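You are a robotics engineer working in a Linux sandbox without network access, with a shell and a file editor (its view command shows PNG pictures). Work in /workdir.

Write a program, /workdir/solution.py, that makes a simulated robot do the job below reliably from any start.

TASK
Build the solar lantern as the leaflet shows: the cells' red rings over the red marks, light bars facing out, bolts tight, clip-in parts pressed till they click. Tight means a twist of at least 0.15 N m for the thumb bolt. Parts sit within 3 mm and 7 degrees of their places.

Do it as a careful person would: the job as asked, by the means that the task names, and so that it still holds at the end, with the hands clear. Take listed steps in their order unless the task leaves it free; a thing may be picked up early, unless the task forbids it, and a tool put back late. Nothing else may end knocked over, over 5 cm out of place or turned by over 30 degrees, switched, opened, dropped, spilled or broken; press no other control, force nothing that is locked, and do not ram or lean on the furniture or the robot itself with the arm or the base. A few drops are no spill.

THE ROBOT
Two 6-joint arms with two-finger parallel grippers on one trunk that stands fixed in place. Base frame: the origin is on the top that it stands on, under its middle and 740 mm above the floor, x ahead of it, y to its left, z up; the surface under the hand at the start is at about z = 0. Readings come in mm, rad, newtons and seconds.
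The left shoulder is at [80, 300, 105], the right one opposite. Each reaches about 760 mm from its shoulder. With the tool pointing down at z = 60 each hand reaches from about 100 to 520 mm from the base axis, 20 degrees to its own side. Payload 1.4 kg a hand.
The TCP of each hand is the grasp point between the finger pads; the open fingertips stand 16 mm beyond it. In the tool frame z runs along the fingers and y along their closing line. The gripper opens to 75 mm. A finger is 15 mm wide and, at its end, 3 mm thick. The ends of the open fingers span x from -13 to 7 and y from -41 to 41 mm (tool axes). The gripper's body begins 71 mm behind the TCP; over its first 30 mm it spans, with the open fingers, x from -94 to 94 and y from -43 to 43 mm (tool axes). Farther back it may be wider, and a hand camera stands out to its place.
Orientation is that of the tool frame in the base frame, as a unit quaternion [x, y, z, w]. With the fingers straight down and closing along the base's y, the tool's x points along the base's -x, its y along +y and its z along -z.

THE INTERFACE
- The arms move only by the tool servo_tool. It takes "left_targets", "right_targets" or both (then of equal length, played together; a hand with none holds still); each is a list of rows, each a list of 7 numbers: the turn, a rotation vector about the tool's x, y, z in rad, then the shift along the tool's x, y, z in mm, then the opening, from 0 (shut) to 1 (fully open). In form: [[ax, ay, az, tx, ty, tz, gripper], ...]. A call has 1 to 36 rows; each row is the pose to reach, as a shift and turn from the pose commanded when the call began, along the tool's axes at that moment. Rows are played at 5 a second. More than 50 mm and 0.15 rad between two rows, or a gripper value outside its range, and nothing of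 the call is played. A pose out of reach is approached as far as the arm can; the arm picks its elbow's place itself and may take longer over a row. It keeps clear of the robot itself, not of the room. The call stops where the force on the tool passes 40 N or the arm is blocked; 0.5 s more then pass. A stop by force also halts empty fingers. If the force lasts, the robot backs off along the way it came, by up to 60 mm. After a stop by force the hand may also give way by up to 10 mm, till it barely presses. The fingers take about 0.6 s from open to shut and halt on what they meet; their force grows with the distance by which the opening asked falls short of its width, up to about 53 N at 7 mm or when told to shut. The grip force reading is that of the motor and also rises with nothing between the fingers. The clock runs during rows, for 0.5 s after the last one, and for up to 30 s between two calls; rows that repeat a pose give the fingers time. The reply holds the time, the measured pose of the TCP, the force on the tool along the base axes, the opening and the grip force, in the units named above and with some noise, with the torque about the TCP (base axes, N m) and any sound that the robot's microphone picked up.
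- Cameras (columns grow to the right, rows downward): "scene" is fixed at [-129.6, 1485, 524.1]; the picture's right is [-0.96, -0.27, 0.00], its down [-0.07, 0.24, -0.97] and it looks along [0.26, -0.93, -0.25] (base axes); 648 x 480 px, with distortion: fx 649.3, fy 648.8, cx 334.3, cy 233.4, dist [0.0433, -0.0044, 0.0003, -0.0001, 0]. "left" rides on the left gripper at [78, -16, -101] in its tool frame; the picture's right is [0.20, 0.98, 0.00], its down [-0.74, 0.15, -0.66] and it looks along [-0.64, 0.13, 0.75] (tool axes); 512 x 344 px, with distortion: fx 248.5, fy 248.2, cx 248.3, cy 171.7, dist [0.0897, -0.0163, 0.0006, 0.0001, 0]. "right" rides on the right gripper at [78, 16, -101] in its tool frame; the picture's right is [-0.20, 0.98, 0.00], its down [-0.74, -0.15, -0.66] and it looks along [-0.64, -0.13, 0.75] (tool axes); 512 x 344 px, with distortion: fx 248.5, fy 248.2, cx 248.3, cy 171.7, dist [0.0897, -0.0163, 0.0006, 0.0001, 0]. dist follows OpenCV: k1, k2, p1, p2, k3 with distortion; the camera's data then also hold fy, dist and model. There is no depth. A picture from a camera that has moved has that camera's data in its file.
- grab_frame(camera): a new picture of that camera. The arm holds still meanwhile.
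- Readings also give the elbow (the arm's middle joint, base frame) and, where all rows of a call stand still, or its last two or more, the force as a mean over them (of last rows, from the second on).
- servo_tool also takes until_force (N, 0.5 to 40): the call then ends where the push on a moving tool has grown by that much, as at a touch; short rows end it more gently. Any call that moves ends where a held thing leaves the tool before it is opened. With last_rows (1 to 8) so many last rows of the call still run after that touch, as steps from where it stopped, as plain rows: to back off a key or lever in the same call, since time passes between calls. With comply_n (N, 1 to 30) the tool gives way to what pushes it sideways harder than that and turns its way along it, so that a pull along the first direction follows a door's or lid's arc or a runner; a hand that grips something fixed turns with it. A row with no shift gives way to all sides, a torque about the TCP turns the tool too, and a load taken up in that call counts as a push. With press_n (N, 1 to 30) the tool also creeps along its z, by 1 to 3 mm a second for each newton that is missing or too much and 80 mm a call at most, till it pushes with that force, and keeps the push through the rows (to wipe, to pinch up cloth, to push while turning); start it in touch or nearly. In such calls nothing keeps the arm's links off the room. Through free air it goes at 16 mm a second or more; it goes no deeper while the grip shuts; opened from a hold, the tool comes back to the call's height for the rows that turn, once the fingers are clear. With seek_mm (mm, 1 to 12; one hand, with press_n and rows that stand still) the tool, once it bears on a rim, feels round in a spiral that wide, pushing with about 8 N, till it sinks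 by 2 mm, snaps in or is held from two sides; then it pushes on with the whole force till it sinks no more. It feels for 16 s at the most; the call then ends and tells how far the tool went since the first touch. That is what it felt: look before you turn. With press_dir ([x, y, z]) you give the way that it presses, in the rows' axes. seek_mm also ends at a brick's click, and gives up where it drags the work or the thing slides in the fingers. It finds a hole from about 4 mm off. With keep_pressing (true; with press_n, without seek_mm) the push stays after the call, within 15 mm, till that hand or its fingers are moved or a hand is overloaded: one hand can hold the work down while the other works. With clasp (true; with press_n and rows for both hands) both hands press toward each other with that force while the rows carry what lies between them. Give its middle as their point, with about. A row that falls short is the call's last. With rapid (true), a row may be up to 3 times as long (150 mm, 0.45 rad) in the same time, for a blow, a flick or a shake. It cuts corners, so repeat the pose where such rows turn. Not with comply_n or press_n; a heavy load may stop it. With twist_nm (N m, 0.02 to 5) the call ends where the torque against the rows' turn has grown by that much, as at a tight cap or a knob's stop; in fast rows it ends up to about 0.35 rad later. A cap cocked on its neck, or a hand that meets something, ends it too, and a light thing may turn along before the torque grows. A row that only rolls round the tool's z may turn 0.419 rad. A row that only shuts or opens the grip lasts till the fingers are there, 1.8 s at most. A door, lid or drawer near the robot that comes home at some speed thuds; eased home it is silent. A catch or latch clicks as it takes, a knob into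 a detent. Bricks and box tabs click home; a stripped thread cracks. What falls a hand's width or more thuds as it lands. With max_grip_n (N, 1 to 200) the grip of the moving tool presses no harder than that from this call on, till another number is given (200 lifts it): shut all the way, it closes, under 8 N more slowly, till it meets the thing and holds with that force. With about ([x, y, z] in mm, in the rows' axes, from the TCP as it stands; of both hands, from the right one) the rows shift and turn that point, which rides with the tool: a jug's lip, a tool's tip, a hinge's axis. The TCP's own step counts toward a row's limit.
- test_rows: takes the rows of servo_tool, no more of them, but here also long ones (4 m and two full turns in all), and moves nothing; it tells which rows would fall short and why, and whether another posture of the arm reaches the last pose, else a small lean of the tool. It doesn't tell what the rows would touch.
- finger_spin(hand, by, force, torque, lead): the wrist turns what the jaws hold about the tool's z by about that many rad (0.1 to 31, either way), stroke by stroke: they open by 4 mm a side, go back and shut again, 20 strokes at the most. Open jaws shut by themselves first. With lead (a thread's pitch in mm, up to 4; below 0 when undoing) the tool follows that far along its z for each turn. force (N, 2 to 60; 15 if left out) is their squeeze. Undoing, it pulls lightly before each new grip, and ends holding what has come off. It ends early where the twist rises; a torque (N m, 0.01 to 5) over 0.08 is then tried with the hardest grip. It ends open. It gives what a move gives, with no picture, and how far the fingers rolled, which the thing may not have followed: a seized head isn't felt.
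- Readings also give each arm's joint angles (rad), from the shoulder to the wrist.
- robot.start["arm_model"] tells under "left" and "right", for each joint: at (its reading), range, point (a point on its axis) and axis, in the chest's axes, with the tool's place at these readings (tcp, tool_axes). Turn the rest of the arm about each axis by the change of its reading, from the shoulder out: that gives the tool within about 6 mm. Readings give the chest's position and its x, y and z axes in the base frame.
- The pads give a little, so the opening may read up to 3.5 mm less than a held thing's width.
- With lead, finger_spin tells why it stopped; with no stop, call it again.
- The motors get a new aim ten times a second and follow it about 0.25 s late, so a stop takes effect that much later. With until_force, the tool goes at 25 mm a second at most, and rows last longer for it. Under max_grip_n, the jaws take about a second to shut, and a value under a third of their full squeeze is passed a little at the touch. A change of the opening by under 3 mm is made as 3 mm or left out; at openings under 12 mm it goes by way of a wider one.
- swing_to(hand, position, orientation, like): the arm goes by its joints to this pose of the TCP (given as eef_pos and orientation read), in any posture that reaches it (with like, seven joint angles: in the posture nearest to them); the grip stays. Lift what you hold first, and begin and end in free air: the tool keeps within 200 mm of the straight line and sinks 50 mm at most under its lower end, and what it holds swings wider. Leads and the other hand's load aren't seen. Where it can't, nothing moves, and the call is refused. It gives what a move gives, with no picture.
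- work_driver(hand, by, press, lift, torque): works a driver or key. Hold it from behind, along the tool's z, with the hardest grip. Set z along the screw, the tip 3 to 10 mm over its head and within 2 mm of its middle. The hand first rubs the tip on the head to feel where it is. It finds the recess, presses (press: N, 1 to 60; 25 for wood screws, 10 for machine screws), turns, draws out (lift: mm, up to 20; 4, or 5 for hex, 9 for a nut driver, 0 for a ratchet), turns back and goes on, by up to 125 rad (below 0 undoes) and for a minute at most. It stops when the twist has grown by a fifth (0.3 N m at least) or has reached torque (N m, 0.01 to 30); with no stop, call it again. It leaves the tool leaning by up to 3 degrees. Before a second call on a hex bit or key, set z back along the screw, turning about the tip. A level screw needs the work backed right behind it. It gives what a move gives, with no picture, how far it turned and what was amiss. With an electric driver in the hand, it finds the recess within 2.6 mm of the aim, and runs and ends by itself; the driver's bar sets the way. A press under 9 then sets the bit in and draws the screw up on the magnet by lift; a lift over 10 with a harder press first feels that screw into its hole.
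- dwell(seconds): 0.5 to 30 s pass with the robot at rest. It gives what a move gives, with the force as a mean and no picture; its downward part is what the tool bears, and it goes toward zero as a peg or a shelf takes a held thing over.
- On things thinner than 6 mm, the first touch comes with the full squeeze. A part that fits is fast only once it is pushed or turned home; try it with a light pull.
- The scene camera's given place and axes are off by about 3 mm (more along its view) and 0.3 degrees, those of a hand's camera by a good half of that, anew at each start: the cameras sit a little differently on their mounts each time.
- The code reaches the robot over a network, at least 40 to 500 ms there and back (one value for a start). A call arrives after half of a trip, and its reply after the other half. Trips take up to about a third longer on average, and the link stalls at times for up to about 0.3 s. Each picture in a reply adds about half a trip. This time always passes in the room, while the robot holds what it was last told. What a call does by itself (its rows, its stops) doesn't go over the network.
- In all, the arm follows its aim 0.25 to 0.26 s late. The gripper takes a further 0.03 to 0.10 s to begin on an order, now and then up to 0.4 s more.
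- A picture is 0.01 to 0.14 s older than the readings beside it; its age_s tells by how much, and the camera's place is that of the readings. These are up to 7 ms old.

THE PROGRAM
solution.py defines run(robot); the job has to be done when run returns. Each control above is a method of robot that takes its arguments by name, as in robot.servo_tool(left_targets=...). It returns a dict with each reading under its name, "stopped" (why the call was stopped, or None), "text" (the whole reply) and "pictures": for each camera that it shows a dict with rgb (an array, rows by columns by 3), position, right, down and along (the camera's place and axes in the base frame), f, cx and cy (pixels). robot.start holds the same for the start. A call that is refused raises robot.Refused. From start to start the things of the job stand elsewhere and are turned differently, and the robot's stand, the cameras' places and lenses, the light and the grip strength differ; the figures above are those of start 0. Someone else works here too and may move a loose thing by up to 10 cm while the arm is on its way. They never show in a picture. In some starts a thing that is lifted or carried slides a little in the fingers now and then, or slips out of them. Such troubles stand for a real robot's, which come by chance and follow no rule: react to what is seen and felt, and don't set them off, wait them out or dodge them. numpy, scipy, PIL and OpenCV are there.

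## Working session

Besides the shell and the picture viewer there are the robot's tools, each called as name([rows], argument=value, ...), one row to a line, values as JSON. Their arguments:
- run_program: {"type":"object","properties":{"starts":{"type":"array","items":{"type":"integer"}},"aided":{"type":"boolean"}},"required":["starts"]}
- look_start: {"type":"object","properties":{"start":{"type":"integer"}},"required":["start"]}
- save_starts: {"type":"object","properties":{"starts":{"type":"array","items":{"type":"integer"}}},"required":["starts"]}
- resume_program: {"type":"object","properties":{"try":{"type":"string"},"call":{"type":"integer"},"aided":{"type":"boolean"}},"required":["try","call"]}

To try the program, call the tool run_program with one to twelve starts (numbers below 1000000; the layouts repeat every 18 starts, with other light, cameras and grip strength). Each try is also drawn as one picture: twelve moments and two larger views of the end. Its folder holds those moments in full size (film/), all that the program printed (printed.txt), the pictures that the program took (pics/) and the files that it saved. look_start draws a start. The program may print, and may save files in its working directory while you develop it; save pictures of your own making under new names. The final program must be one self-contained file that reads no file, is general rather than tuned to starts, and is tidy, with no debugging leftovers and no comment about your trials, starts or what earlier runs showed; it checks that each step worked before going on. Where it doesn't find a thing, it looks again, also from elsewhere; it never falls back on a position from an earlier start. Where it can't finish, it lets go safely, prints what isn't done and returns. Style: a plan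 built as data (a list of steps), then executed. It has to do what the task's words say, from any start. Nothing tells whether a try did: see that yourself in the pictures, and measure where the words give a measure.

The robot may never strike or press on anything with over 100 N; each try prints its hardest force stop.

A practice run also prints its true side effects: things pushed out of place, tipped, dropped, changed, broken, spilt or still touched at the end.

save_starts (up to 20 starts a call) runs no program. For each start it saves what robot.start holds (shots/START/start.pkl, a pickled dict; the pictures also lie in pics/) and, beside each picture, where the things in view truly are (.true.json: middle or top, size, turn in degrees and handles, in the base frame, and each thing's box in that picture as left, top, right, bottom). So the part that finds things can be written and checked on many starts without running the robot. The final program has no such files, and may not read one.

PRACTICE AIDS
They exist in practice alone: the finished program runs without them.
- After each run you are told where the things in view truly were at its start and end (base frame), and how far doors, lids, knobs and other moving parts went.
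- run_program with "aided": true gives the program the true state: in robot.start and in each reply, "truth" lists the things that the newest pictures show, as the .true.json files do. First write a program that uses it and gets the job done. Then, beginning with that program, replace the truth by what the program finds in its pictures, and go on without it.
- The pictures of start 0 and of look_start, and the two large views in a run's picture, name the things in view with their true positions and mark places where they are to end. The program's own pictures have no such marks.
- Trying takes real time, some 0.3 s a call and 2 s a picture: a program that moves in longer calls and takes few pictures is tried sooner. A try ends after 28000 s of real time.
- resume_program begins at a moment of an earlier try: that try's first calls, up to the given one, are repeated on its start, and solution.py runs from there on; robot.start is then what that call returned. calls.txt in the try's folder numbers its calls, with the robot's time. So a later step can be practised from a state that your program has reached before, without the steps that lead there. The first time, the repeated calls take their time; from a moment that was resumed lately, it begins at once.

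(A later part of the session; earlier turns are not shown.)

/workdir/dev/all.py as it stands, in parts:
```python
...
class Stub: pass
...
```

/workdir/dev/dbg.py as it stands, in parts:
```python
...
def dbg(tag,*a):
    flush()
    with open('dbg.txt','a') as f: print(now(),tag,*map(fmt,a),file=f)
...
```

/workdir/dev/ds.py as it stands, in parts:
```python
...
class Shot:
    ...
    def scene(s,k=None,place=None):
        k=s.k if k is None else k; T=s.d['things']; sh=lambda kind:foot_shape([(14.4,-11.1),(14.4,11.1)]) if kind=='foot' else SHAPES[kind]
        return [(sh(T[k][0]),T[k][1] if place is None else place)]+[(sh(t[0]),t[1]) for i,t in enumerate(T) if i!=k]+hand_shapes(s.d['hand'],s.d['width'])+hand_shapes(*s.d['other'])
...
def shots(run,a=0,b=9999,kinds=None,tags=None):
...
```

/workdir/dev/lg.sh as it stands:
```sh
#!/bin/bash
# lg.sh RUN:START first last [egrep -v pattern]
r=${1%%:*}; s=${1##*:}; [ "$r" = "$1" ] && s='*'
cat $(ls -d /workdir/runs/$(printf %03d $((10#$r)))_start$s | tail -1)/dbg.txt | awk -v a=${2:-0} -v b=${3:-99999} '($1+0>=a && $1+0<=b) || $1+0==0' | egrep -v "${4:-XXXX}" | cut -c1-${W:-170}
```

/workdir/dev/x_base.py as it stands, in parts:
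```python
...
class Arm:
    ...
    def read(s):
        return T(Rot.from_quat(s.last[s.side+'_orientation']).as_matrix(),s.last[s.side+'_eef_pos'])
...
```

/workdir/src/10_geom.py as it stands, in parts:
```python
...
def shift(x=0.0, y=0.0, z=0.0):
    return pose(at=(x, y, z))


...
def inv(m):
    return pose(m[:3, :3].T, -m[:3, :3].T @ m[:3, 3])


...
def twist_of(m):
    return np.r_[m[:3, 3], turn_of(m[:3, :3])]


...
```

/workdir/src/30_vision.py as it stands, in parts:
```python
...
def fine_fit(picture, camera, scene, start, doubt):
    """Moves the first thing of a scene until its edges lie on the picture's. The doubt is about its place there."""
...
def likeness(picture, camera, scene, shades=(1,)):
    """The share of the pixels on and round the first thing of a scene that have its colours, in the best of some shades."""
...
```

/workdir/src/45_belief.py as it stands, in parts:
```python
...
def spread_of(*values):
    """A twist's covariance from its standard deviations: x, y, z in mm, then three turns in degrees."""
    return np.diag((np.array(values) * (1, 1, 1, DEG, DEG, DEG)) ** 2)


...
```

```bash
cd /workdir; grep -h -A3 "take bar.* w3 " runs/02[4-7]_*/dbg.txt | grep "take\|held" | cut -c1-150; grep -h "take bar" runs/02[4-7]_*/dbg.txt | grep -c "x-\?[1-9][0-9]* o[0-9]* c[0-9.]* | lean" ; grep -h "take bar" runs/02[4-7]_*/dbg.txt | wc -l; sed -n 37,70p dev/ds.py; sed -n 1,75p src/45_belief.py
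```

```text
398 take bar right c7.4 w3 | lean 12 x0 o21 c0.9 | lean 12 x7 o15 c2.2 true [360.0, -227.0, 29.0] yaw -95.0 tilt 0 (belief [363.8 -232.7  29.1] -96) o
408 held w 1.9 true [361.0, -228.0, 66.0] yaw -95.0 tilt 1 (belief [363.8 -233.7  66.6] -96) on foot [-101.3 235.9  66. ]
337 take bar right c6.8 w3 | lean 6 x0 o21 c0.8 | lean 6 x7 o15 c2.4 true [295.0, -285.0, 29.0] yaw -111.0 tilt 0 (belief [309.1 -282.8  29.1] -111) o
347 held w 2.1 true [296.0, -286.0, 65.0] yaw -111.0 tilt 0 (belief [310.1 -283.6  65.4] -110) on foot [-174.8 -189.2  65. ]
368 take bar right c6.6 w3 | lean 12 x0 o21 c0.6 | lean 12 x7 o15 c1.7 true [325.0, -207.0, 29.0] yaw -111.0 tilt 0 (belief [338.5 -203.9  29. ] -110)
379 held w 1.9 true [325.0, -207.0, 65.0] yaw -111.0 tilt 0 (belief [337.5 -205.5  65.6] -110) on foot [-92. -204.1  65. ]
378 take bar left c6.3 w3 | lean 0 x0 o21 c0.7 | lean 0 x0 o15 c1.6 true [310.0, 29.0, 29.0] yaw -88.0 tilt 0 (belief [309.3 36.9 29. ] -88) on foot [
388 held w 2.0 true [311.0, 31.0, 63.0] yaw -88.0 tilt 0 (belief [311.8 39.3 63.8] -88) on foot [260.6 68.3 63. ]
399 take bar right c6.3 w3 | lean 12 x0 o21 c0.7 | lean 12 x7 o15 c2.0 true [356.0, -312.0, 29.0] yaw -101.0 tilt 0 (belief [348.2 -324.3  29. ] -101)
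410 held w 2.0 true [355.0, -312.0, 66.0] yaw -101.0 tilt 0 (belief [345.8 -324.2  66. ] -101) on foot [230.6 71.  66. ]
436 take bar right c6.8 w3 | lean 12 x0 o21 c0.6 | lean 12 x7 o15 c1.8 true [379.0, -188.0, 29.0] yaw -101.0 tilt 0 (belief [372.5 -200.8  28.9] -102)
446 held w 2.0 true [380.0, -188.0, 65.0] yaw -102.0 tilt 0 (belief [373.4 -201.6  64.9] -102) on foot [107.6 100.3 65. ]
355 take bar right c5.9 w3 | lean 6 x0 o21 c0.8 | lean 6 x0 o15 c1.3 true [342.0, -231.0, 29.0] yaw -102.0 tilt 0 (belief [331.1 -235.5  29. ] -103) o
364 held w 1.9 true [343.0, -231.0, 67.0] yaw -102.0 tilt 0 (belief [332.7 -237.8  67.4] -103) on foot [-123.4 -181.2  67. ]
384 take bar right c6.5 w3 | lean 12 x0 o21 c0.8 | lean 12 x7 o15 c2.2 true [300.0, -146.0, 29.0] yaw -76.0 tilt 0 (belief [297.9 -150.2  28.9] -77) o
395 held w 2.0 true [299.0, -146.0, 66.0] yaw -76.0 tilt 0 (belief [296.6 -151.7  66.2] -76) on foot [-24.4 -175.2  66. ]
419 take bar right c6.4 w3 | lean 30 x0 o21 c0.8 | lean 30 x0 o15 c1.3 true [310.0, -187.0, 29.0] yaw -76.0 tilt 0 (belief [308.2 -190.3  29.1] -76) o
429 held w 2.0 true [310.0, -187.0, 66.0] yaw -76.0 tilt 0 (belief [308.5 -191.4  66.4] -76) on foot [-28.1 -217.5  66. ]
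366 take bar right c7.3 w3 | lean 24 x0 o21 c0.9 | lean 24 x7 o15 c2.1 true [367.0, -247.0, 29.0] yaw -90.0 tilt 0 (belief [370.7 -245.7  29.1] -91) o
376 held w 2.0 true [366.0, -247.0, 66.0] yaw -90.0 tilt 1 (belief [369.4 -246.7  66.5] -91) on foot [-65.5 260.9 66. ]
372 take bar right c7.4 w3 | lean 12 x0 o21 c0.7 | lean 12 x15 o15 c2.7 true [295.0, -285.0, 29.0] yaw -111.0 tilt 0 (belief [305.4 -283.9  29.1] -111
382 held w 1.9 true [296.0, -285.0, 67.0] yaw -111.0 tilt 0 (belief [305. -284.  67.5] -111) on foot [175.9 186.8 67. ]
344 take bar right c6.6 w3 | lean 6 x0 o21 c0.7 | lean 6 x0 o15 c2.0 true [372.0, -229.0, 29.0] yaw -100.0 tilt 0 (belief [368. -238.7  29. ] -101) on
355 held w 2.0 true [374.0, -229.0, 67.0] yaw -101.0 tilt 0 (belief [369.7 -239.7  67. ] -101) on foot [-84.4 -194.3  67. ]
308 take bar right c6.1 w3 | lean 6 x0 o21 c0.6 | lean 6 x0 o15 c1.6 true [334.0, -270.0, 29.0] yaw -102.0 tilt 0 (belief [326.4 -273.6  29. ] -102) o
319 held w 1.9 true [334.0, -270.0, 65.0] yaw -102.0 tilt 0 (belief [326.4 -274.1  66.2] -102) on foot [-194.7 -185.6  65. ]
416 take bar right c6.6 w3 | lean 18 x0 o21 c0.7 | lean 18 x15 o15 c2.3 true [334.0, -277.0, 29.0] yaw -85.0 tilt 0 (belief [342.4 -281.5  29. ] -87) 
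427 held w 2.0 true [334.0, -277.0, 66.0] yaw -85.0 tilt 0 (belief [341.9 -281.5  66.2] -86) on foot [49.5 -415.3  66. ]
449 take bar left c8.5 w3 | lean 60 x0 o21 c2.0 | - true [338.0, -319.0, 29.0] yaw -85.0 tilt 0 (belief [344.7 -323.4  29.1] -86) on foot [38.1 -456. 
460 held w 1.8 true [337.0, -317.0, 53.0] yaw -85.0 tilt 1 (belief [344.5 -322.5  53.6] -86) on foot [37.9 -453.7  53. ]
479 take bar left c7.9 w3 | lean 70 x0 o21 c1.9 | lean 0 x0 o15 c2.1 true [406.0, -64.0, 128.0] yaw 20.0 tilt 73 (belief [415.7 -67.5 128. ] 19) on fo
492 held w 1.8 true [406.0, -64.0, 129.0] yaw 20.0 tilt 70 (belief [416.1 -67.5 128.7] 19) on foot [193. -242.3 129. ]
526 take bar right c6.9 w3 | lean 12 x0 o21 c0.8 | lean 12 x15 o15 c2.3 true [341.0, -359.0, 29.0] yaw -85.0 tilt 0 (belief [346.6 -364.7  29.1] -86) 
536 held w 2.0 true [340.0, -359.0, 66.0] yaw -86.0 tilt 0 (belief [346.1 -362.8  65.9] -86) on foot [25.7 -494.  66. ]
410 take bar left c6.3 w3 | lean 12 x0 o21 c0.7 | lean 12 x7 o15 c2.0 true [359.0, 57.0, 29.0] yaw -64.0 tilt 0 (belief [360.8 59.3 29. ] -64) on foot
421 held w 2.0 true [359.0, 58.0, 64.0] yaw -63.0 tilt 0 (belief [360.  60.3 64.7] -64) on foot [169.6 -156.4  64. ]
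336 take bar right c7.7 w3 | lean 6 x0 o21 c0.6 | lean 6 x7 o15 c2.1 true [327.0, -281.0, 29.0] yaw -96.0 tilt 0 (belief [325.4 -279.2  29. ] -96) on 
346 held w 2.0 true [327.0, -281.0, 66.0] yaw -97.0 tilt 0 (belief [325.3 -279.2  66.4] -96) on foot [194.8 -68.6 66. ]
340 take bar right c7.8 w3 | lean 6 x0 o21 c0.6 | lean 6 x0 o15 c1.7 true [369.0, -271.0, 29.0] yaw -90.0 tilt 0 (belief [373. -264.2  29. ] -90) on f
350 held w 1.9 true [370.0, -271.0, 67.0] yaw -91.0 tilt 0 (belief [373. -264.4  67.8] -90) on foot [146.5 -150.9  67. ]
316 take bar left c10.9 w3 | lean 8 x-8 o21 c4.3 | lean 0 x7 o15 c1.6 true [391.0, -43.0, 29.0] yaw -102.0 tilt 0 (belief [387.9 -51.  29. ] -102) on 
328 held w 2.1 true [390.0, -41.0, 61.0] yaw -102.0 tilt 7 (belief [388.2 -48.  60.2] -102) on foot [-132.1 -39.5  61. ]
344 take bar right c7.7 w3 | lean 6 x0 o21 c0.6 | lean 6 x0 o15 c1.6 true [384.0, -270.0, 29.0] yaw -99.0 tilt 0 (belief [375.8 -276.5  29. ] -100) on
356 held w 2.0 true [385.0, -270.0, 66.0] yaw -99.0 tilt 0 (belief [376.4 -276.7  65.6] -100) on foot [194.5 -97.2 66. ]
328 take bar right c7.7 w3 | lean 6 x0 o21 c0.7 | lean 6 x0 o15 c1.7 true [336.0, -201.0, 29.0] yaw -90.0 tilt 0 (belief [323.5 -197.9  29. ] -89) on 
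339 held w 2.0 true [337.0, -201.0, 67.0] yaw -90.0 tilt 0 (belief [324.3 -197.7  67.3] -89) on foot [43.1 -222.8  67. ]
357 take bar right c7.5 w3 | lean 6 x0 o21 c0.6 | lean 6 x0 o15 c1.5 true [364.0, -271.0, 29.0] yaw -101.0 tilt 0 (belief [359.3 -275.2  29. ] -101) o
366 held w 1.9 true [365.0, -270.0, 66.0] yaw -101.0 tilt 0 (belief [359.3 -274.6  66.5] -101) on foot [202.3 -40.4 66. ]
356 take bar right c7.7 w3 | lean 6 x0 o21 c0.6 | lean 6 x0 o15 c1.6 true [335.0, -277.0, 29.0] yaw -85.0 tilt 0 (belief [332.4 -285.1  29. ] -87) on 
366 held w 2.0 true [335.0, -276.0, 66.0] yaw -85.0 tilt 0 (belief [332.2 -284.4  66.1] -86) on foot [58.4 -130.4  66. ]
1
110
def refit(s,doubt,k=None,place=None,dice=np.random.default_rng(0)):
    sc=s.scene(k,place); t=Stub(); t.shape=sc[0][0]; t.pose=lambda:sc[0][1]
    o=Outline(s.picture,s.cam,sc,3.0)
    if len(o)<10: return None,0,0
    tw,m=rough_fit(o,inv(s.cam)@sc[0][1],doubt+Eyes.slack(t,s.cam,1.5),dice)
    f=fine_fit(s.picture,s.cam,sc,sc[0][1]@step_of(tw),9*doubt+Eyes.slack(t,s.cam,8))
    if f is None: return None,0,0
    sc[0]=sc[0][0],f.place
    return f,likeness(s.picture,s.cam,sc,(1,.7,.45)),m
def edges(s,place=None,k=None,size=400,pad=12,box=None):
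    sc=s.scene(k,place); o=Outline(s.picture,s.cam,sc,3.0); P=o.pixels if box is None else s.picture.project(apply(inv(s.cam)@sc[0][1],box))
    c=(P.min(0)+P.max(0))/2; h=(P.max(0)-P.min(0)).max()/2+pad; z=size/(2*h); M=np.array([[-z,0,size/2+z*c[0]],[0,-z,size/2+z*c[1]]])
    im=cv2.warpAffine((255*(s.picture.rgb[...,::-1]/255)**(1/1.4)).astype(np.uint8),M,(size,size),flags=cv2.INTER_CUBIC)
    for p in o.pixels@M[:,:2].T+M[:,2]: cv2.circle(im,tuple(int(v) for v in np.rint(p*16)),12,(255,0,255),-1,cv2.LINE_AA,4)
    cv2.putText(im,s.name,(2,12),0,0.45,(0,255,255),1); return im
def views_at(run,n,a,z):
    "the Builder of state n and the views of calls a..z"
    b=state(run,n); pm=picmap(rundir(run)); V=[]
    for c,name,kw,r in calls(run,n+1,z):
        if name=='grab_frame':
            for x in b.arms: x.settle()
            if c>=a:
                d=json.load(open(pm[c][:-3]+'json')); d['rgb']=cv2.imread(pm[c])[...,::-1].copy(); V.append(View(b.arms[kw['camera']=='right'],d))
        elif 'text' in r:
            for x in b.arms:
                if x.side+'_joint angles' in r: x.take_reading(r)
    return b,V
# ---------------------------------------------------------------- what the robot believes

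def spread_of(*values):
    """A twist's covariance from its standard deviations: x, y, z in mm, then three turns in degrees."""
    return np.diag((np.array(values) * (1, 1, 1, DEG, DEG, DEG)) ** 2)


class Belief:
    """One Kalman filter over the errors of the arms, of the cameras' mounts and of the things' places."""

    def __init__(self):
        self.frames = []
        self.covariance = np.zeros((0, 0))

    def enrol(self, frame, covariance):
        start = len(self.covariance)
        self.frames.append(frame)
        self.covariance = block_diag(self.covariance, covariance)
        return slice(start, len(self.covariance))

    def save(self):
        return self.covariance.copy(), [dict(vars(frame)) for frame in self.frames]

    def restore(self, saved):
        self.covariance = saved[0].copy()
        for frame, state in zip(self.frames, saved[1]):
            vars(frame).update(state)

    def relation(self, frame, reference):
        """The pose of a frame as seen from another, and how its error depends on the state."""
        seen = inv(reference.pose()) @ frame.pose()
        return seen, frame.jacobian() - adjoint(inv(seen)) @ reference.jacobian()

    def doubt(self, frame, reference):
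        jacobian = self.relation(frame, reference)[1]
        return jacobian @ self.covariance @ jacobian.T

    def learn(self, frame, reference, seen, information):
        """Takes in a measurement of where a frame is, as seen from another."""
        expected, jacobian = self.relation(frame, reference)
        shared = self.covariance @ jacobian.T
        gain = shared @ np.linalg.solve(np.eye(6) + information @ jacobian @ shared, information)
        change = gain @ twist_of(inv(expected) @ seen)
        self.covariance -= gain @ shared.T
        self.covariance = (self.covariance + self.covariance.T) / 2
        for each in self.frames:
            each.nudge(change[each.slots])


class Frame:
    """A pose on top of its parent's; its error is a twist in its own axes."""

    def __init__(self, belief, parent, local, covariance):
        self.belief, self.parent, self.local = belief, parent, local
        self.slots = belief.enrol(self, covariance)

    def pose(self):
        return self.parent.pose() @ self.local if self.parent else self.local

    def own_jacobian(self):
        return np.eye(6)

    def jacobian(self):
        out = np.zeros((6, len(self.belief.covariance)))
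        if self.parent:
            out += adjoint(inv(self.local)) @ self.parent.jacobian()
        out[:, self.slots] += self.own_jacobian()
        return out

    def nudge(self, change):
        self.local = self.local @ step_of(change)

    def loosen(self, covariance):
        self.belief.covariance[self.slots, self.slots] += covariance
```

```bash
cd /workdir; sed -n 9,36p dev/ds.py; cat > /tmp/m2.py <<'P'
exec(open('/workdir/dev/ds.py').read())
for s in shots('27:27',338,412,['bar']):
    if '_r_' not in s.name: continue
    print(s.name)
    sc=s.scene(); t=Stub(); t.shape=sc[0][0]; t.pose=lambda:sc[0][1]
    for dz in (-3,0,2,4,6,8):
        sc=s.scene(); p=sc[0][1]@shift(0,0,dz); t0=time.time()
        f=fine_fit(s.picture,s.cam,sc,p,spread_of(3,3,6,3,3,3))
        if f is None: continue
        p0=sc[0][1]; sc[0]=sc[0][0],f.place
        l=likeness(s.picture,s.cam,sc,(1,.7,.45))
        print('  ',dz,twist_of(inv(p0)@f.place)[:3],'edges %.2f like %.2f score %.2f n %d'%(f.edges,l,np.sqrt(l*f.edges),f.count),'%.3f'%(time.time()-t0))
P
python3 /tmp/m2.py | head -40
```

```text
class Shot:
    def __init__(s,f):
        s.name=f.split('/')[-3][:3]+':'+f.split('/')[-1][:-4]; d=s.d=pickle.load(open(f,'rb')); fo,c,di=d['lens']
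        rgb=np.load(f[:-3]+'npz')['rgb'] if 'pic' not in d else cv2.imread(picmap(f.rsplit('/',2)[0])[d['pic']])[...,::-1]
        s.picture=Picture(dict(rgb=rgb,f=fo[0],fy=fo[1],cx=c[0],cy=c[1],dist=di)); s.cam=d['cam']
        for shape,place in hand_shapes(d['hand'],d['width']): s.picture.hidden|=s.picture.silhouette(shape,inv(s.cam)@place,2)
        s.k=next((i for i,t in enumerate(d['things']) if np.allclose(t[1],d['last']) and t[2]),None); s.kind=d['things'][s.k][0] if s.k is not None else None
    def scene(s,k=None,place=None):
        k=s.k if k is None else k; T=s.d['things']; sh=lambda kind:foot_shape([(14.4,-11.1),(14.4,11.1)]) if kind=='foot' else SHAPES[kind]
        return [(sh(T[k][0]),T[k][1] if place is None else place)]+[(sh(t[0]),t[1]) for i,t in enumerate(T) if i!=k]+hand_shapes(s.d['hand'],s.d['width'])+hand_shapes(*s.d['other'])
    def side(s,size=200,k=None,place=None,tag=''):
        sc=s.scene(k,place); pic=s.picture; P=pic.project(apply(inv(s.cam)@sc[0][1],sc[0][0].skin)); c=(P.min(0)+P.max(0))/2; h=(P.max(0)-P.min(0)).max()/2+8
        g=np.linspace(h,-h,size); px=np.stack(np.meshgrid(g,g),-1)+c
        real=lookup(pic.rgb,px,cv2.INTER_CUBIC); col=trace(sc,s.cam[:3,3],pic.rays(px)@s.cam[:3,:3].T)[1].reshape(size,size,3)
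        im=np.clip(np.vstack([real,col])[...,::-1],0,255).astype(np.uint8).copy(); cv2.putText(im,s.name[4:]+tag,(2,12),0,0.45,(0,255,255),1); return im
def shots(run,a=0,b=9999,kinds=None,tags=None):
    out=[]
    for f in sorted(glob.glob(rundir(run)+'/ov/*.pkl')):
        n=f.split('/')[-1][:-4]
        if a<=int(n[:4])<=b and (not tags or n.split('_')[2] in tags):
            d=pickle.load(open(f,'rb'))
            if kinds and not any(t[0] in kinds and t[2] and np.allclose(t[1],d['last']) for t in d['things']): continue
            s=Shot(f)
            if s.kind and s.picture.shows(s.picture.project(apply(inv(s.cam)@d['last'],SHAPES[s.kind].middle))): out.append(s)
    return out
if sys.argv[0].endswith("ds.py") and len(sys.argv)>3:
    S=shots(sys.argv[1],int(sys.argv[2]),int(sys.argv[3]),sys.argv[4].split(',') if len(sys.argv)>4 else None)
    sheet([s.side(int(sys.argv[6]) if len(sys.argv)>6 else 230) for s in S],int(sys.argv[5]) if len(sys.argv)>5 else 7)
027:0338_r_1
   -3 [-0.6   0.24 -5.13] edges 0.50 like 0.56 score 0.53 n 10 0.046
027:0341_r_1
   -3 [-0.71 -0.36 -2.18] edges 0.44 like 0.52 score 0.48 n 18 0.043
   0 [-0.63 -0.3  -2.25] edges 0.53 like 0.52 score 0.53 n 15 0.037
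   2 [-0.33 -0.67  1.51] edges 0.44 like 0.49 score 0.46 n 16 0.033
   4 [1.37 0.92 2.56] edges 0.53 like 0.56 score 0.54 n 17 0.034
   6 [ 0.23 -0.93  6.48] edges 0.46 like 0.43 score 0.44 n 13 0.031
   8 [1.87 0.57 7.5 ] edges 0.58 like 0.50 score 0.54 n 12 0.032
027:0353_r_1
   -3 [-0.13  0.26 -3.77] edges 0.47 like 0.57 score 0.52 n 15 0.040
   0 [0.64 0.51 0.87] edges 0.50 like 0.57 score 0.53 n 12 0.035
   2 [-0.94 -1.04 -0.1 ] edges 0.43 like 0.51 score 0.47 n 14 0.034
   4 [0.64 0.51 0.85] edges 0.45 like 0.57 score 0.51 n 11 0.032
   6 [0.73 0.78 0.04] edges 0.62 like 0.59 score 0.61 n 8 0.028
   8 [-0.8  -0.91 -0.07] edges 0.46 like 0.51 score 0.49 n 13 0.031
027:0369_r_1
   -3 [-0.11  0.01 -0.72] edges 0.67 like 0.58 score 0.62 n 12 0.037
   0 [ 0.03  0.26 -0.69] edges 0.70 like 0.59 score 0.64 n 10 0.035
   2 [-0.01  0.18 -0.65] edges 0.71 like 0.59 score 0.65 n 14 0.036
027:0404_r_1
   -3 [-0.02 -0.08  0.09] edges 1.00 like 0.43 score 0.66 n 15 0.040
   0 [-0.03 -0.03  0.12] edges 1.00 like 0.43 score 0.66 n 14 0.036
   2 [-0.01 -0.07  0.09] edges 0.94 like 0.43 score 0.64 n 16 0.036
   4 [ 0.01 -0.02  0.13] edges 0.92 like 0.43 score 0.63 n 13 0.034
   6 [0.16 0.01 0.56] edges 0.77 like 0.45 score 0.59 n 13 0.035
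   8 [ 0.17 -0.14  0.71] edges 0.71 like 0.45 score 0.56 n 14 0.031
027:0409_r_1
   -3 [-0.88  0.96 -6.61] edges 0.73 like 0.55 score 0.64 n 15 0.035
   0 [-0.13  0.17 -0.1 ] edges 0.77 like 0.49 score 0.61 n 13 0.032
   2 [-0.12  0.19 -0.11] edges 0.77 like 0.49 score 0.61 n 13 0.030
   6 [-0.11  0.19 -0.11] edges 0.83 like 0.49 score 0.64 n 12 0.030
027:0412_r_1
```

```bash
cd /workdir; cat > dev/pecks.py <<'P'
import glob,re,sys,collections,numpy as np
D=collections.defaultdict(list); N=collections.defaultdict(list)
for f in sorted(sum([glob.glob(f'/workdir/runs/{p}_*/dbg.txt') for p in sys.argv[1].split(',')],[])):
    kind=None; seq=[]
    for l in list(open(f))+['0 STATE before end t=']:
        m=re.search(r'STATE before (.*) t=',l)
        if m:
            if seq: D[kind].append(seq)
            kind=re.sub(r' \d|first |second ','',m[1]); seq=[]
        m=re.search(r'peck .*-> \[(.*)\] lowest',l)
        if m: seq.append(float(m[1].split()[2]))
for k,v in D.items():
    print(k,len(v),'pecks',collections.Counter(min(len(s),8) for s in v).most_common())
    if k in sys.argv[2:]:
        for s in v:
            if len(s)>1: print('    ',s)
P
python3 dev/pecks.py 026,027 "light bar" "thumb bolt" roof
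```

```text
cell 40 pecks [(1, 36), (2, 3), (3, 1)]
dimmer board 20 pecks [(1, 14), (2, 2), (4, 1), (3, 1), (5, 1), (6, 1)]
deck 19 pecks [(1, 17), (5, 1), (4, 1)]
port stopper 19 pecks [(2, 15), (3, 2), (4, 2)]
dimmer knob 18 pecks [(2, 13), (3, 5)]
lamp core 18 pecks [(1, 17), (3, 1)]
light bar 71 pecks [(1, 53), (2, 5), (8, 4), (3, 3), (7, 2), (6, 2), (4, 1), (5, 1)]
     [34.0, 14.1]
     [33.2, 31.4, 31.2, 33.3, 31.7, 31.5, 31.6, 33.6, 33.5, 31.7, 31.6, 33.6, 33.7, 33.6, 33.7]
     [33.0, 32.9, 33.1, 33.2, 33.3, 33.3, 33.4, 32.6, 31.0, 33.2, 31.0, 31.9, 34.0, 31.9, 34.0]
     [31.5, 33.3, 31.6, 31.8, 33.8, 20.7, 22.2, 21.5, 21.4, 17.6, 18.1, 19.8, 19.8, 21.0, 20.1]
     [23.3, 23.7, 22.7, 24.3, 24.4, 23.0, 23.4]
     [33.2, 9.4]
     [36.2, 10.7]
     [34.3, 34.7, 34.5, 0.7]
     [34.6, 34.7, 34.5, 34.4, 24.5]
     [32.9, 20.3]
     [50.0, 49.3, 48.6, 49.4, 49.9, 49.7, 49.9]
     [33.3, 34.0, 21.7]
     [28.6, 28.5, 28.3, 29.0, 28.6, 29.0, 29.2, 28.1, 28.2, 27.8, 26.3, 10.7, 27.8, 28.0, 28.4]
     [26.4, 27.3, 26.7, 26.6, 26.3, 23.5]
     [34.6, 34.8, 11.0]
     [34.5, 34.6, 7.7, 34.7, 34.4, 10.7]
     [31.7, -1.5]
     [31.5, 29.4, 25.5]
globe 16 pecks [(1, 16)]
mirror disc 16 pecks [(1, 14), (2, 2)]
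pillar 32 pecks [(1, 29), (3, 3)]
roof 14 pecks [(1, 11), (2, 2), (8, 1)]
     [5.6, 0.6]
     [5.4, 0.5]
     [5.2, 5.1, 4.7, 3.6, 4.1, 4.2, 6.6, 5.2, 4.3, 7.1, 4.1, 6.4, 4.0, 4.0, 6.4]
thumb bolt 28 pecks [(1, 18), (3, 4), (4, 2), (8, 2), (6, 1), (2, 1)]
     [122.0, 121.8, 122.0, 1.0]
     [122.3, 122.4, 122.1, 0.8]
     [121.9, 121.8, -0.0]
     [122.5, 122.3, 122.5, 122.5, 122.8, 0.5]
     [122.7, 122.6, 1.1]
     [6.2, 6.2, 6.2]
     [5.9, 3.2, 1.6]
     [122.4, 122.4, 122.3, 122.3, 122.4, 122.4, 122.6, 122.3, 2.1]
     [124.3, 124.4, 124.3, 124.2, 124.3, 124.6, 124.4, 124.2, 124.6, 124.1, 124.3, 124.1, 124.3, 124.8, 124.5]
     [79.1, 2.2]
solar panel 13 pecks [(1, 13)]
handle 11 pecks [(1, 4), (4, 3), (2, 2), (7, 2)]
```

```bash
cd /workdir; for s in 35 24 21; do echo == $s; grep -n "SETBACK" runs/027_start$s/dbg.txt | cut -c1-100; done; n=$(grep "SETBACK the bolt does not go in" runs/027_start35/dbg.txt | cut -d' ' -f1); W=200 dev/lg.sh 27:35 $((n-85)) $((n+25)) | awk '!/peck/ || NR%3==0'; n=$(grep "SETBACK the roof does not go in" runs/027_start24/dbg.txt | cut -d' ' -f1); W=200 dev/lg.sh 27:24 $((n-85)) $((n+25))| awk '!/peck/ || NR%3==0'
```

```text
== 35
347:665 SETBACK the bolt does not go in
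421:859 SETBACK the fingers missed the bolt
497:1054 SETBACK the handle is not where it was
== 24
56:111 SETBACK the fingers did not get hold of the board
322:611 SETBACK the roof does not go in
476:1013 SETBACK the handle is not where it was
== 21
71:130 SETBACK the deck is not where it was
376:745 SETBACK the lantern is not where it was
581 push 8 [-1.9 0.1 -0.2]
585 see r roof 0.81 [-1.3 -1.  0.5 0.6 0.3 -0.5]
586 see l foot 0.65; deck 0.66; roof 0.67
586 misfit [0.80 0.79]  true [231.0, -177.0, 126.0] yaw -158.0 tilt 0 (belief [231.4 -182.1 125.5] 20) on foot [-0.9  0.4 126. ]
586 STATE before thumb bolt 1 t=1766 cpu=253
586 take bolt left c7.2 w22 | lean 84 x0 o40 c1.7 | lean 84 x0 o34 c2.6 no truth
589 see l bolt 0.78 [1.1 2.9 -0.3 -1.6 0.8 0.1]
598 see l bolt 0.71
598 held w 20.4 true [456.0, -299.0, 100.0] yaw -91.0 tilt 2 (belief [457.8 -310.3 101.3] -92) on foot [162. -197. 100.]
602 see r deck 0.65 [-1.  0.5 0.5 0.2 0.1 -0.5]; roof 0.72
603 see l bolt 0.75
605 see r foot 0.41; deck 0.69 [0.9 -0.1 0.9 0.3 -0.2 -0.2]; roof 0.74 [0.5 1.2 -0.2 -0.1 -0.2 -0.4]; bolt 0.82 [-1.6 -0.5 1.7 -0.6 0.9 -0. ]
606 see l bolt 0.74 [1.1 0.9 -0.5 0.8 -1.2 0.1]
608 see r foot 0.47 [-0.6 1.4 0.3 0.1 0.  0.5]; deck 0.65; roof 0.71
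609 see l bolt 0.76
611 see r foot 0.56 [0.3 1. -0.1 0. -0.  0.2]; deck 0.61; roof 0.70
612 see l bolt 0.76
612 insert doubt 1.95
621 peck [-1.  0.9] -> [2.3  3.5 124.3  1.2 -0.4  0.1] lowest 2.50
623 see r foot 0.52; deck 0.63; roof 0.72
624 see l bolt 0.75
626 peck [-0.6 2.7] -> [0.6  3.3 124.2  1.4 -0.5 -0.1] lowest 2.50
635 peck [-0.3 3.3] -> [2.4 -1. 124.4  0.7 -0.2 -0.1] lowest 2.50
637 see r foot 0.53; deck 0.63; roof 0.69
638 see l bolt 0.76
640 peck [-0.3 0.7] -> [3.9  2.7 124.2  1.4 -0.5 -0.4] lowest 2.50
649 peck [0.4 0.4] -> [1.5  5.2 124.3  1.4 -0.6 -0. ] lowest 2.50
651 see r foot 0.50; deck 0.61; roof 0.69
652 see l bolt 0.75
654 peck [-0.2 3.7] -> [-0.3  5. 124.1  1.6 -0.8  0.2] lowest 2.50
664 peck [-1.8 3.6] -> [0.4 -0.1 124.5  1.2 -0.6 -0. ] lowest 2.50
665 SETBACK the bolt does not go in
665 STATE before thumb bolt 1 t=1982 cpu=261
668 see r foot 0.50 [0.8 0.7 -0.  0. -0.  0. ]; deck 0.63; roof 0.68
669 see l bolt 0.74
671 see r foot 0.42; deck 0.74; roof 0.72; bolt 0.78 [-0. -2.2 0.8 -0.5 0.4 0.1]
672 see l bolt 0.73
674 see r foot 0.47 [-0.9 1.4 0.3 0.1 0.  0.3]; deck 0.66; roof 0.71
675 see l bolt 0.74
677 see r foot 0.48; deck 0.65; roof 0.71
678 see l bolt 0.74
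678 insert doubt 1.84
685 peck [0. 0.] -> [0.7 2.5 79.1 0.4 -0.3 0.2] lowest 2.50
528 release [-1.3 -0.8 0.4 0.5 0. -0.1]
532 see r deck 0.50 [1.9 -0.8 -0. -0. -0.1 0. ]; pillar 0.78 [0.1 0.1 1.2 -0.3 -0.  0. ]
533 see l foot 0.74; deck 0.64; pillar 0.86 [-0.5 -0.1 -2.1 0.3 -0.2 0.4]
533 misfit [0.11 -0.62]  true [341.0, -110.0, 79.0] yaw 66.0 tilt 0 (belief [335.1 -114.6  77.5] 66) on foot [59.7 -0.6 79. ]
533 STATE before roof t=1778 cpu=263
533 take roof left c4.3 w56 | lean 24 x0 o74 c1.4 | lean 24 x0 o68 c0.8 true [505.0, 91.0, 8.0] yaw -89.0 tilt 0 (belief [500.3 85.9  8. ] 90) on foot [60.6 258.8  8. ]
535 see l roof 0.70 [2.2 -0.3 -0.6 -0. -0.  0.3]
543 see l roof 0.68 [-1.2 0.  1.3 -0.2 0.2 -0.5]
543 held w 55.6 true [504.0, 91.0, 24.0] yaw -90.0 tilt 0 (belief [498.7 88.1 25.5] 90) on foot [59.8 258.2 24. ]
548 see r deck 0.61; roof 0.57 [-2.  0.3 -0.9 0.2 -0.3 0.3]
549 see l roof 0.63
551 see r foot 0.69; deck 0.70; roof 0.51 [1.6 -1.3 -0.8 -0.2 -0.5 0.7]
552 see l roof 0.65
554 see r deck 0.71 [-0.9 -0.2 0.5 0.1 -0. -0.7]; roof 0.63 [-0.9 0.1 -0.2 -0.1 0.  0.1]
555 see l roof 0.65
557 see r foot 0.78 [1.2 0.7 -0.  0. -0.  0.2]; deck 0.67; roof 0.65
558 see l roof 0.64
558 insert doubt 0.61
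564 peck [-0.8 1.2] -> [-1.5 0.6 5.1 0.3 1.1 -0.3] lowest 2.50
569 see r deck 0.69; roof 0.64
570 see l roof 0.62
578 peck [0.2 1.3] -> [-3.4 1.2 4.2 0.4 1.2 -0.4] lowest 2.50
583 see r deck 0.67; roof 0.64
584 see l roof 0.63
592 peck [-2.6 2.6] -> [0.7 0.7 7.1 0.4 1.4 -0.4] lowest 2.50
598 see r foot 0.79 [0.9 0.6 -0.  0. -0. -0.1]; deck 0.66; roof 0.63
599 see l roof 0.63
607 peck [1. 1.4] -> [-4.2 0.2 4.  0.8 1.2 -0.2] lowest 2.50
611 SETBACK the roof does not go in
611 STATE before roof t=2047 cpu=272
614 see r deck 0.63; roof 0.58 [-0.3 -1.4 1.  0.2 0. -0.1]
615 see l roof 0.61
617 see r foot 0.82 [1.  1.2 0.4 0.1 -0.1 -0.1]; deck 0.66; roof 0.63
618 see l roof 0.61
620 see r foot 0.79; deck 0.66; roof 0.64
621 see l roof 0.61
621 insert doubt 0.62
624 release [-2.4 -0.4 2.2 0.3 0.8 -0. ]
626 push 8 [-2.2 2.8 -1.3]
630 see l roof 0.76 [0.3 -1.3 0.9 -0.1 -0.3 0.9]
631 see r foot 0.68; deck 0.66; roof 0.67
631 misfit [0.52 1.00]  true [295.0, -73.0, 126.0] yaw -40.0 tilt 0 (belief [288.3 -76.1 125.5] 141) on foot [0.6 -0.8 126. ]
631 STATE before thumb bolt 1 t=2108 cpu=277
631 take bolt right c4.6 w22 | lean 36 x0 o40 c0.8 | lean 36 x0 o34 c1.2 no truth
633 see r pillar rack 0.92 [-0.8 -0.3 -0.3 -0.  0.  0.4]; bolt 0.84 [0.2 2.8 -1.1 -1.4 0.1 0.3]
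```

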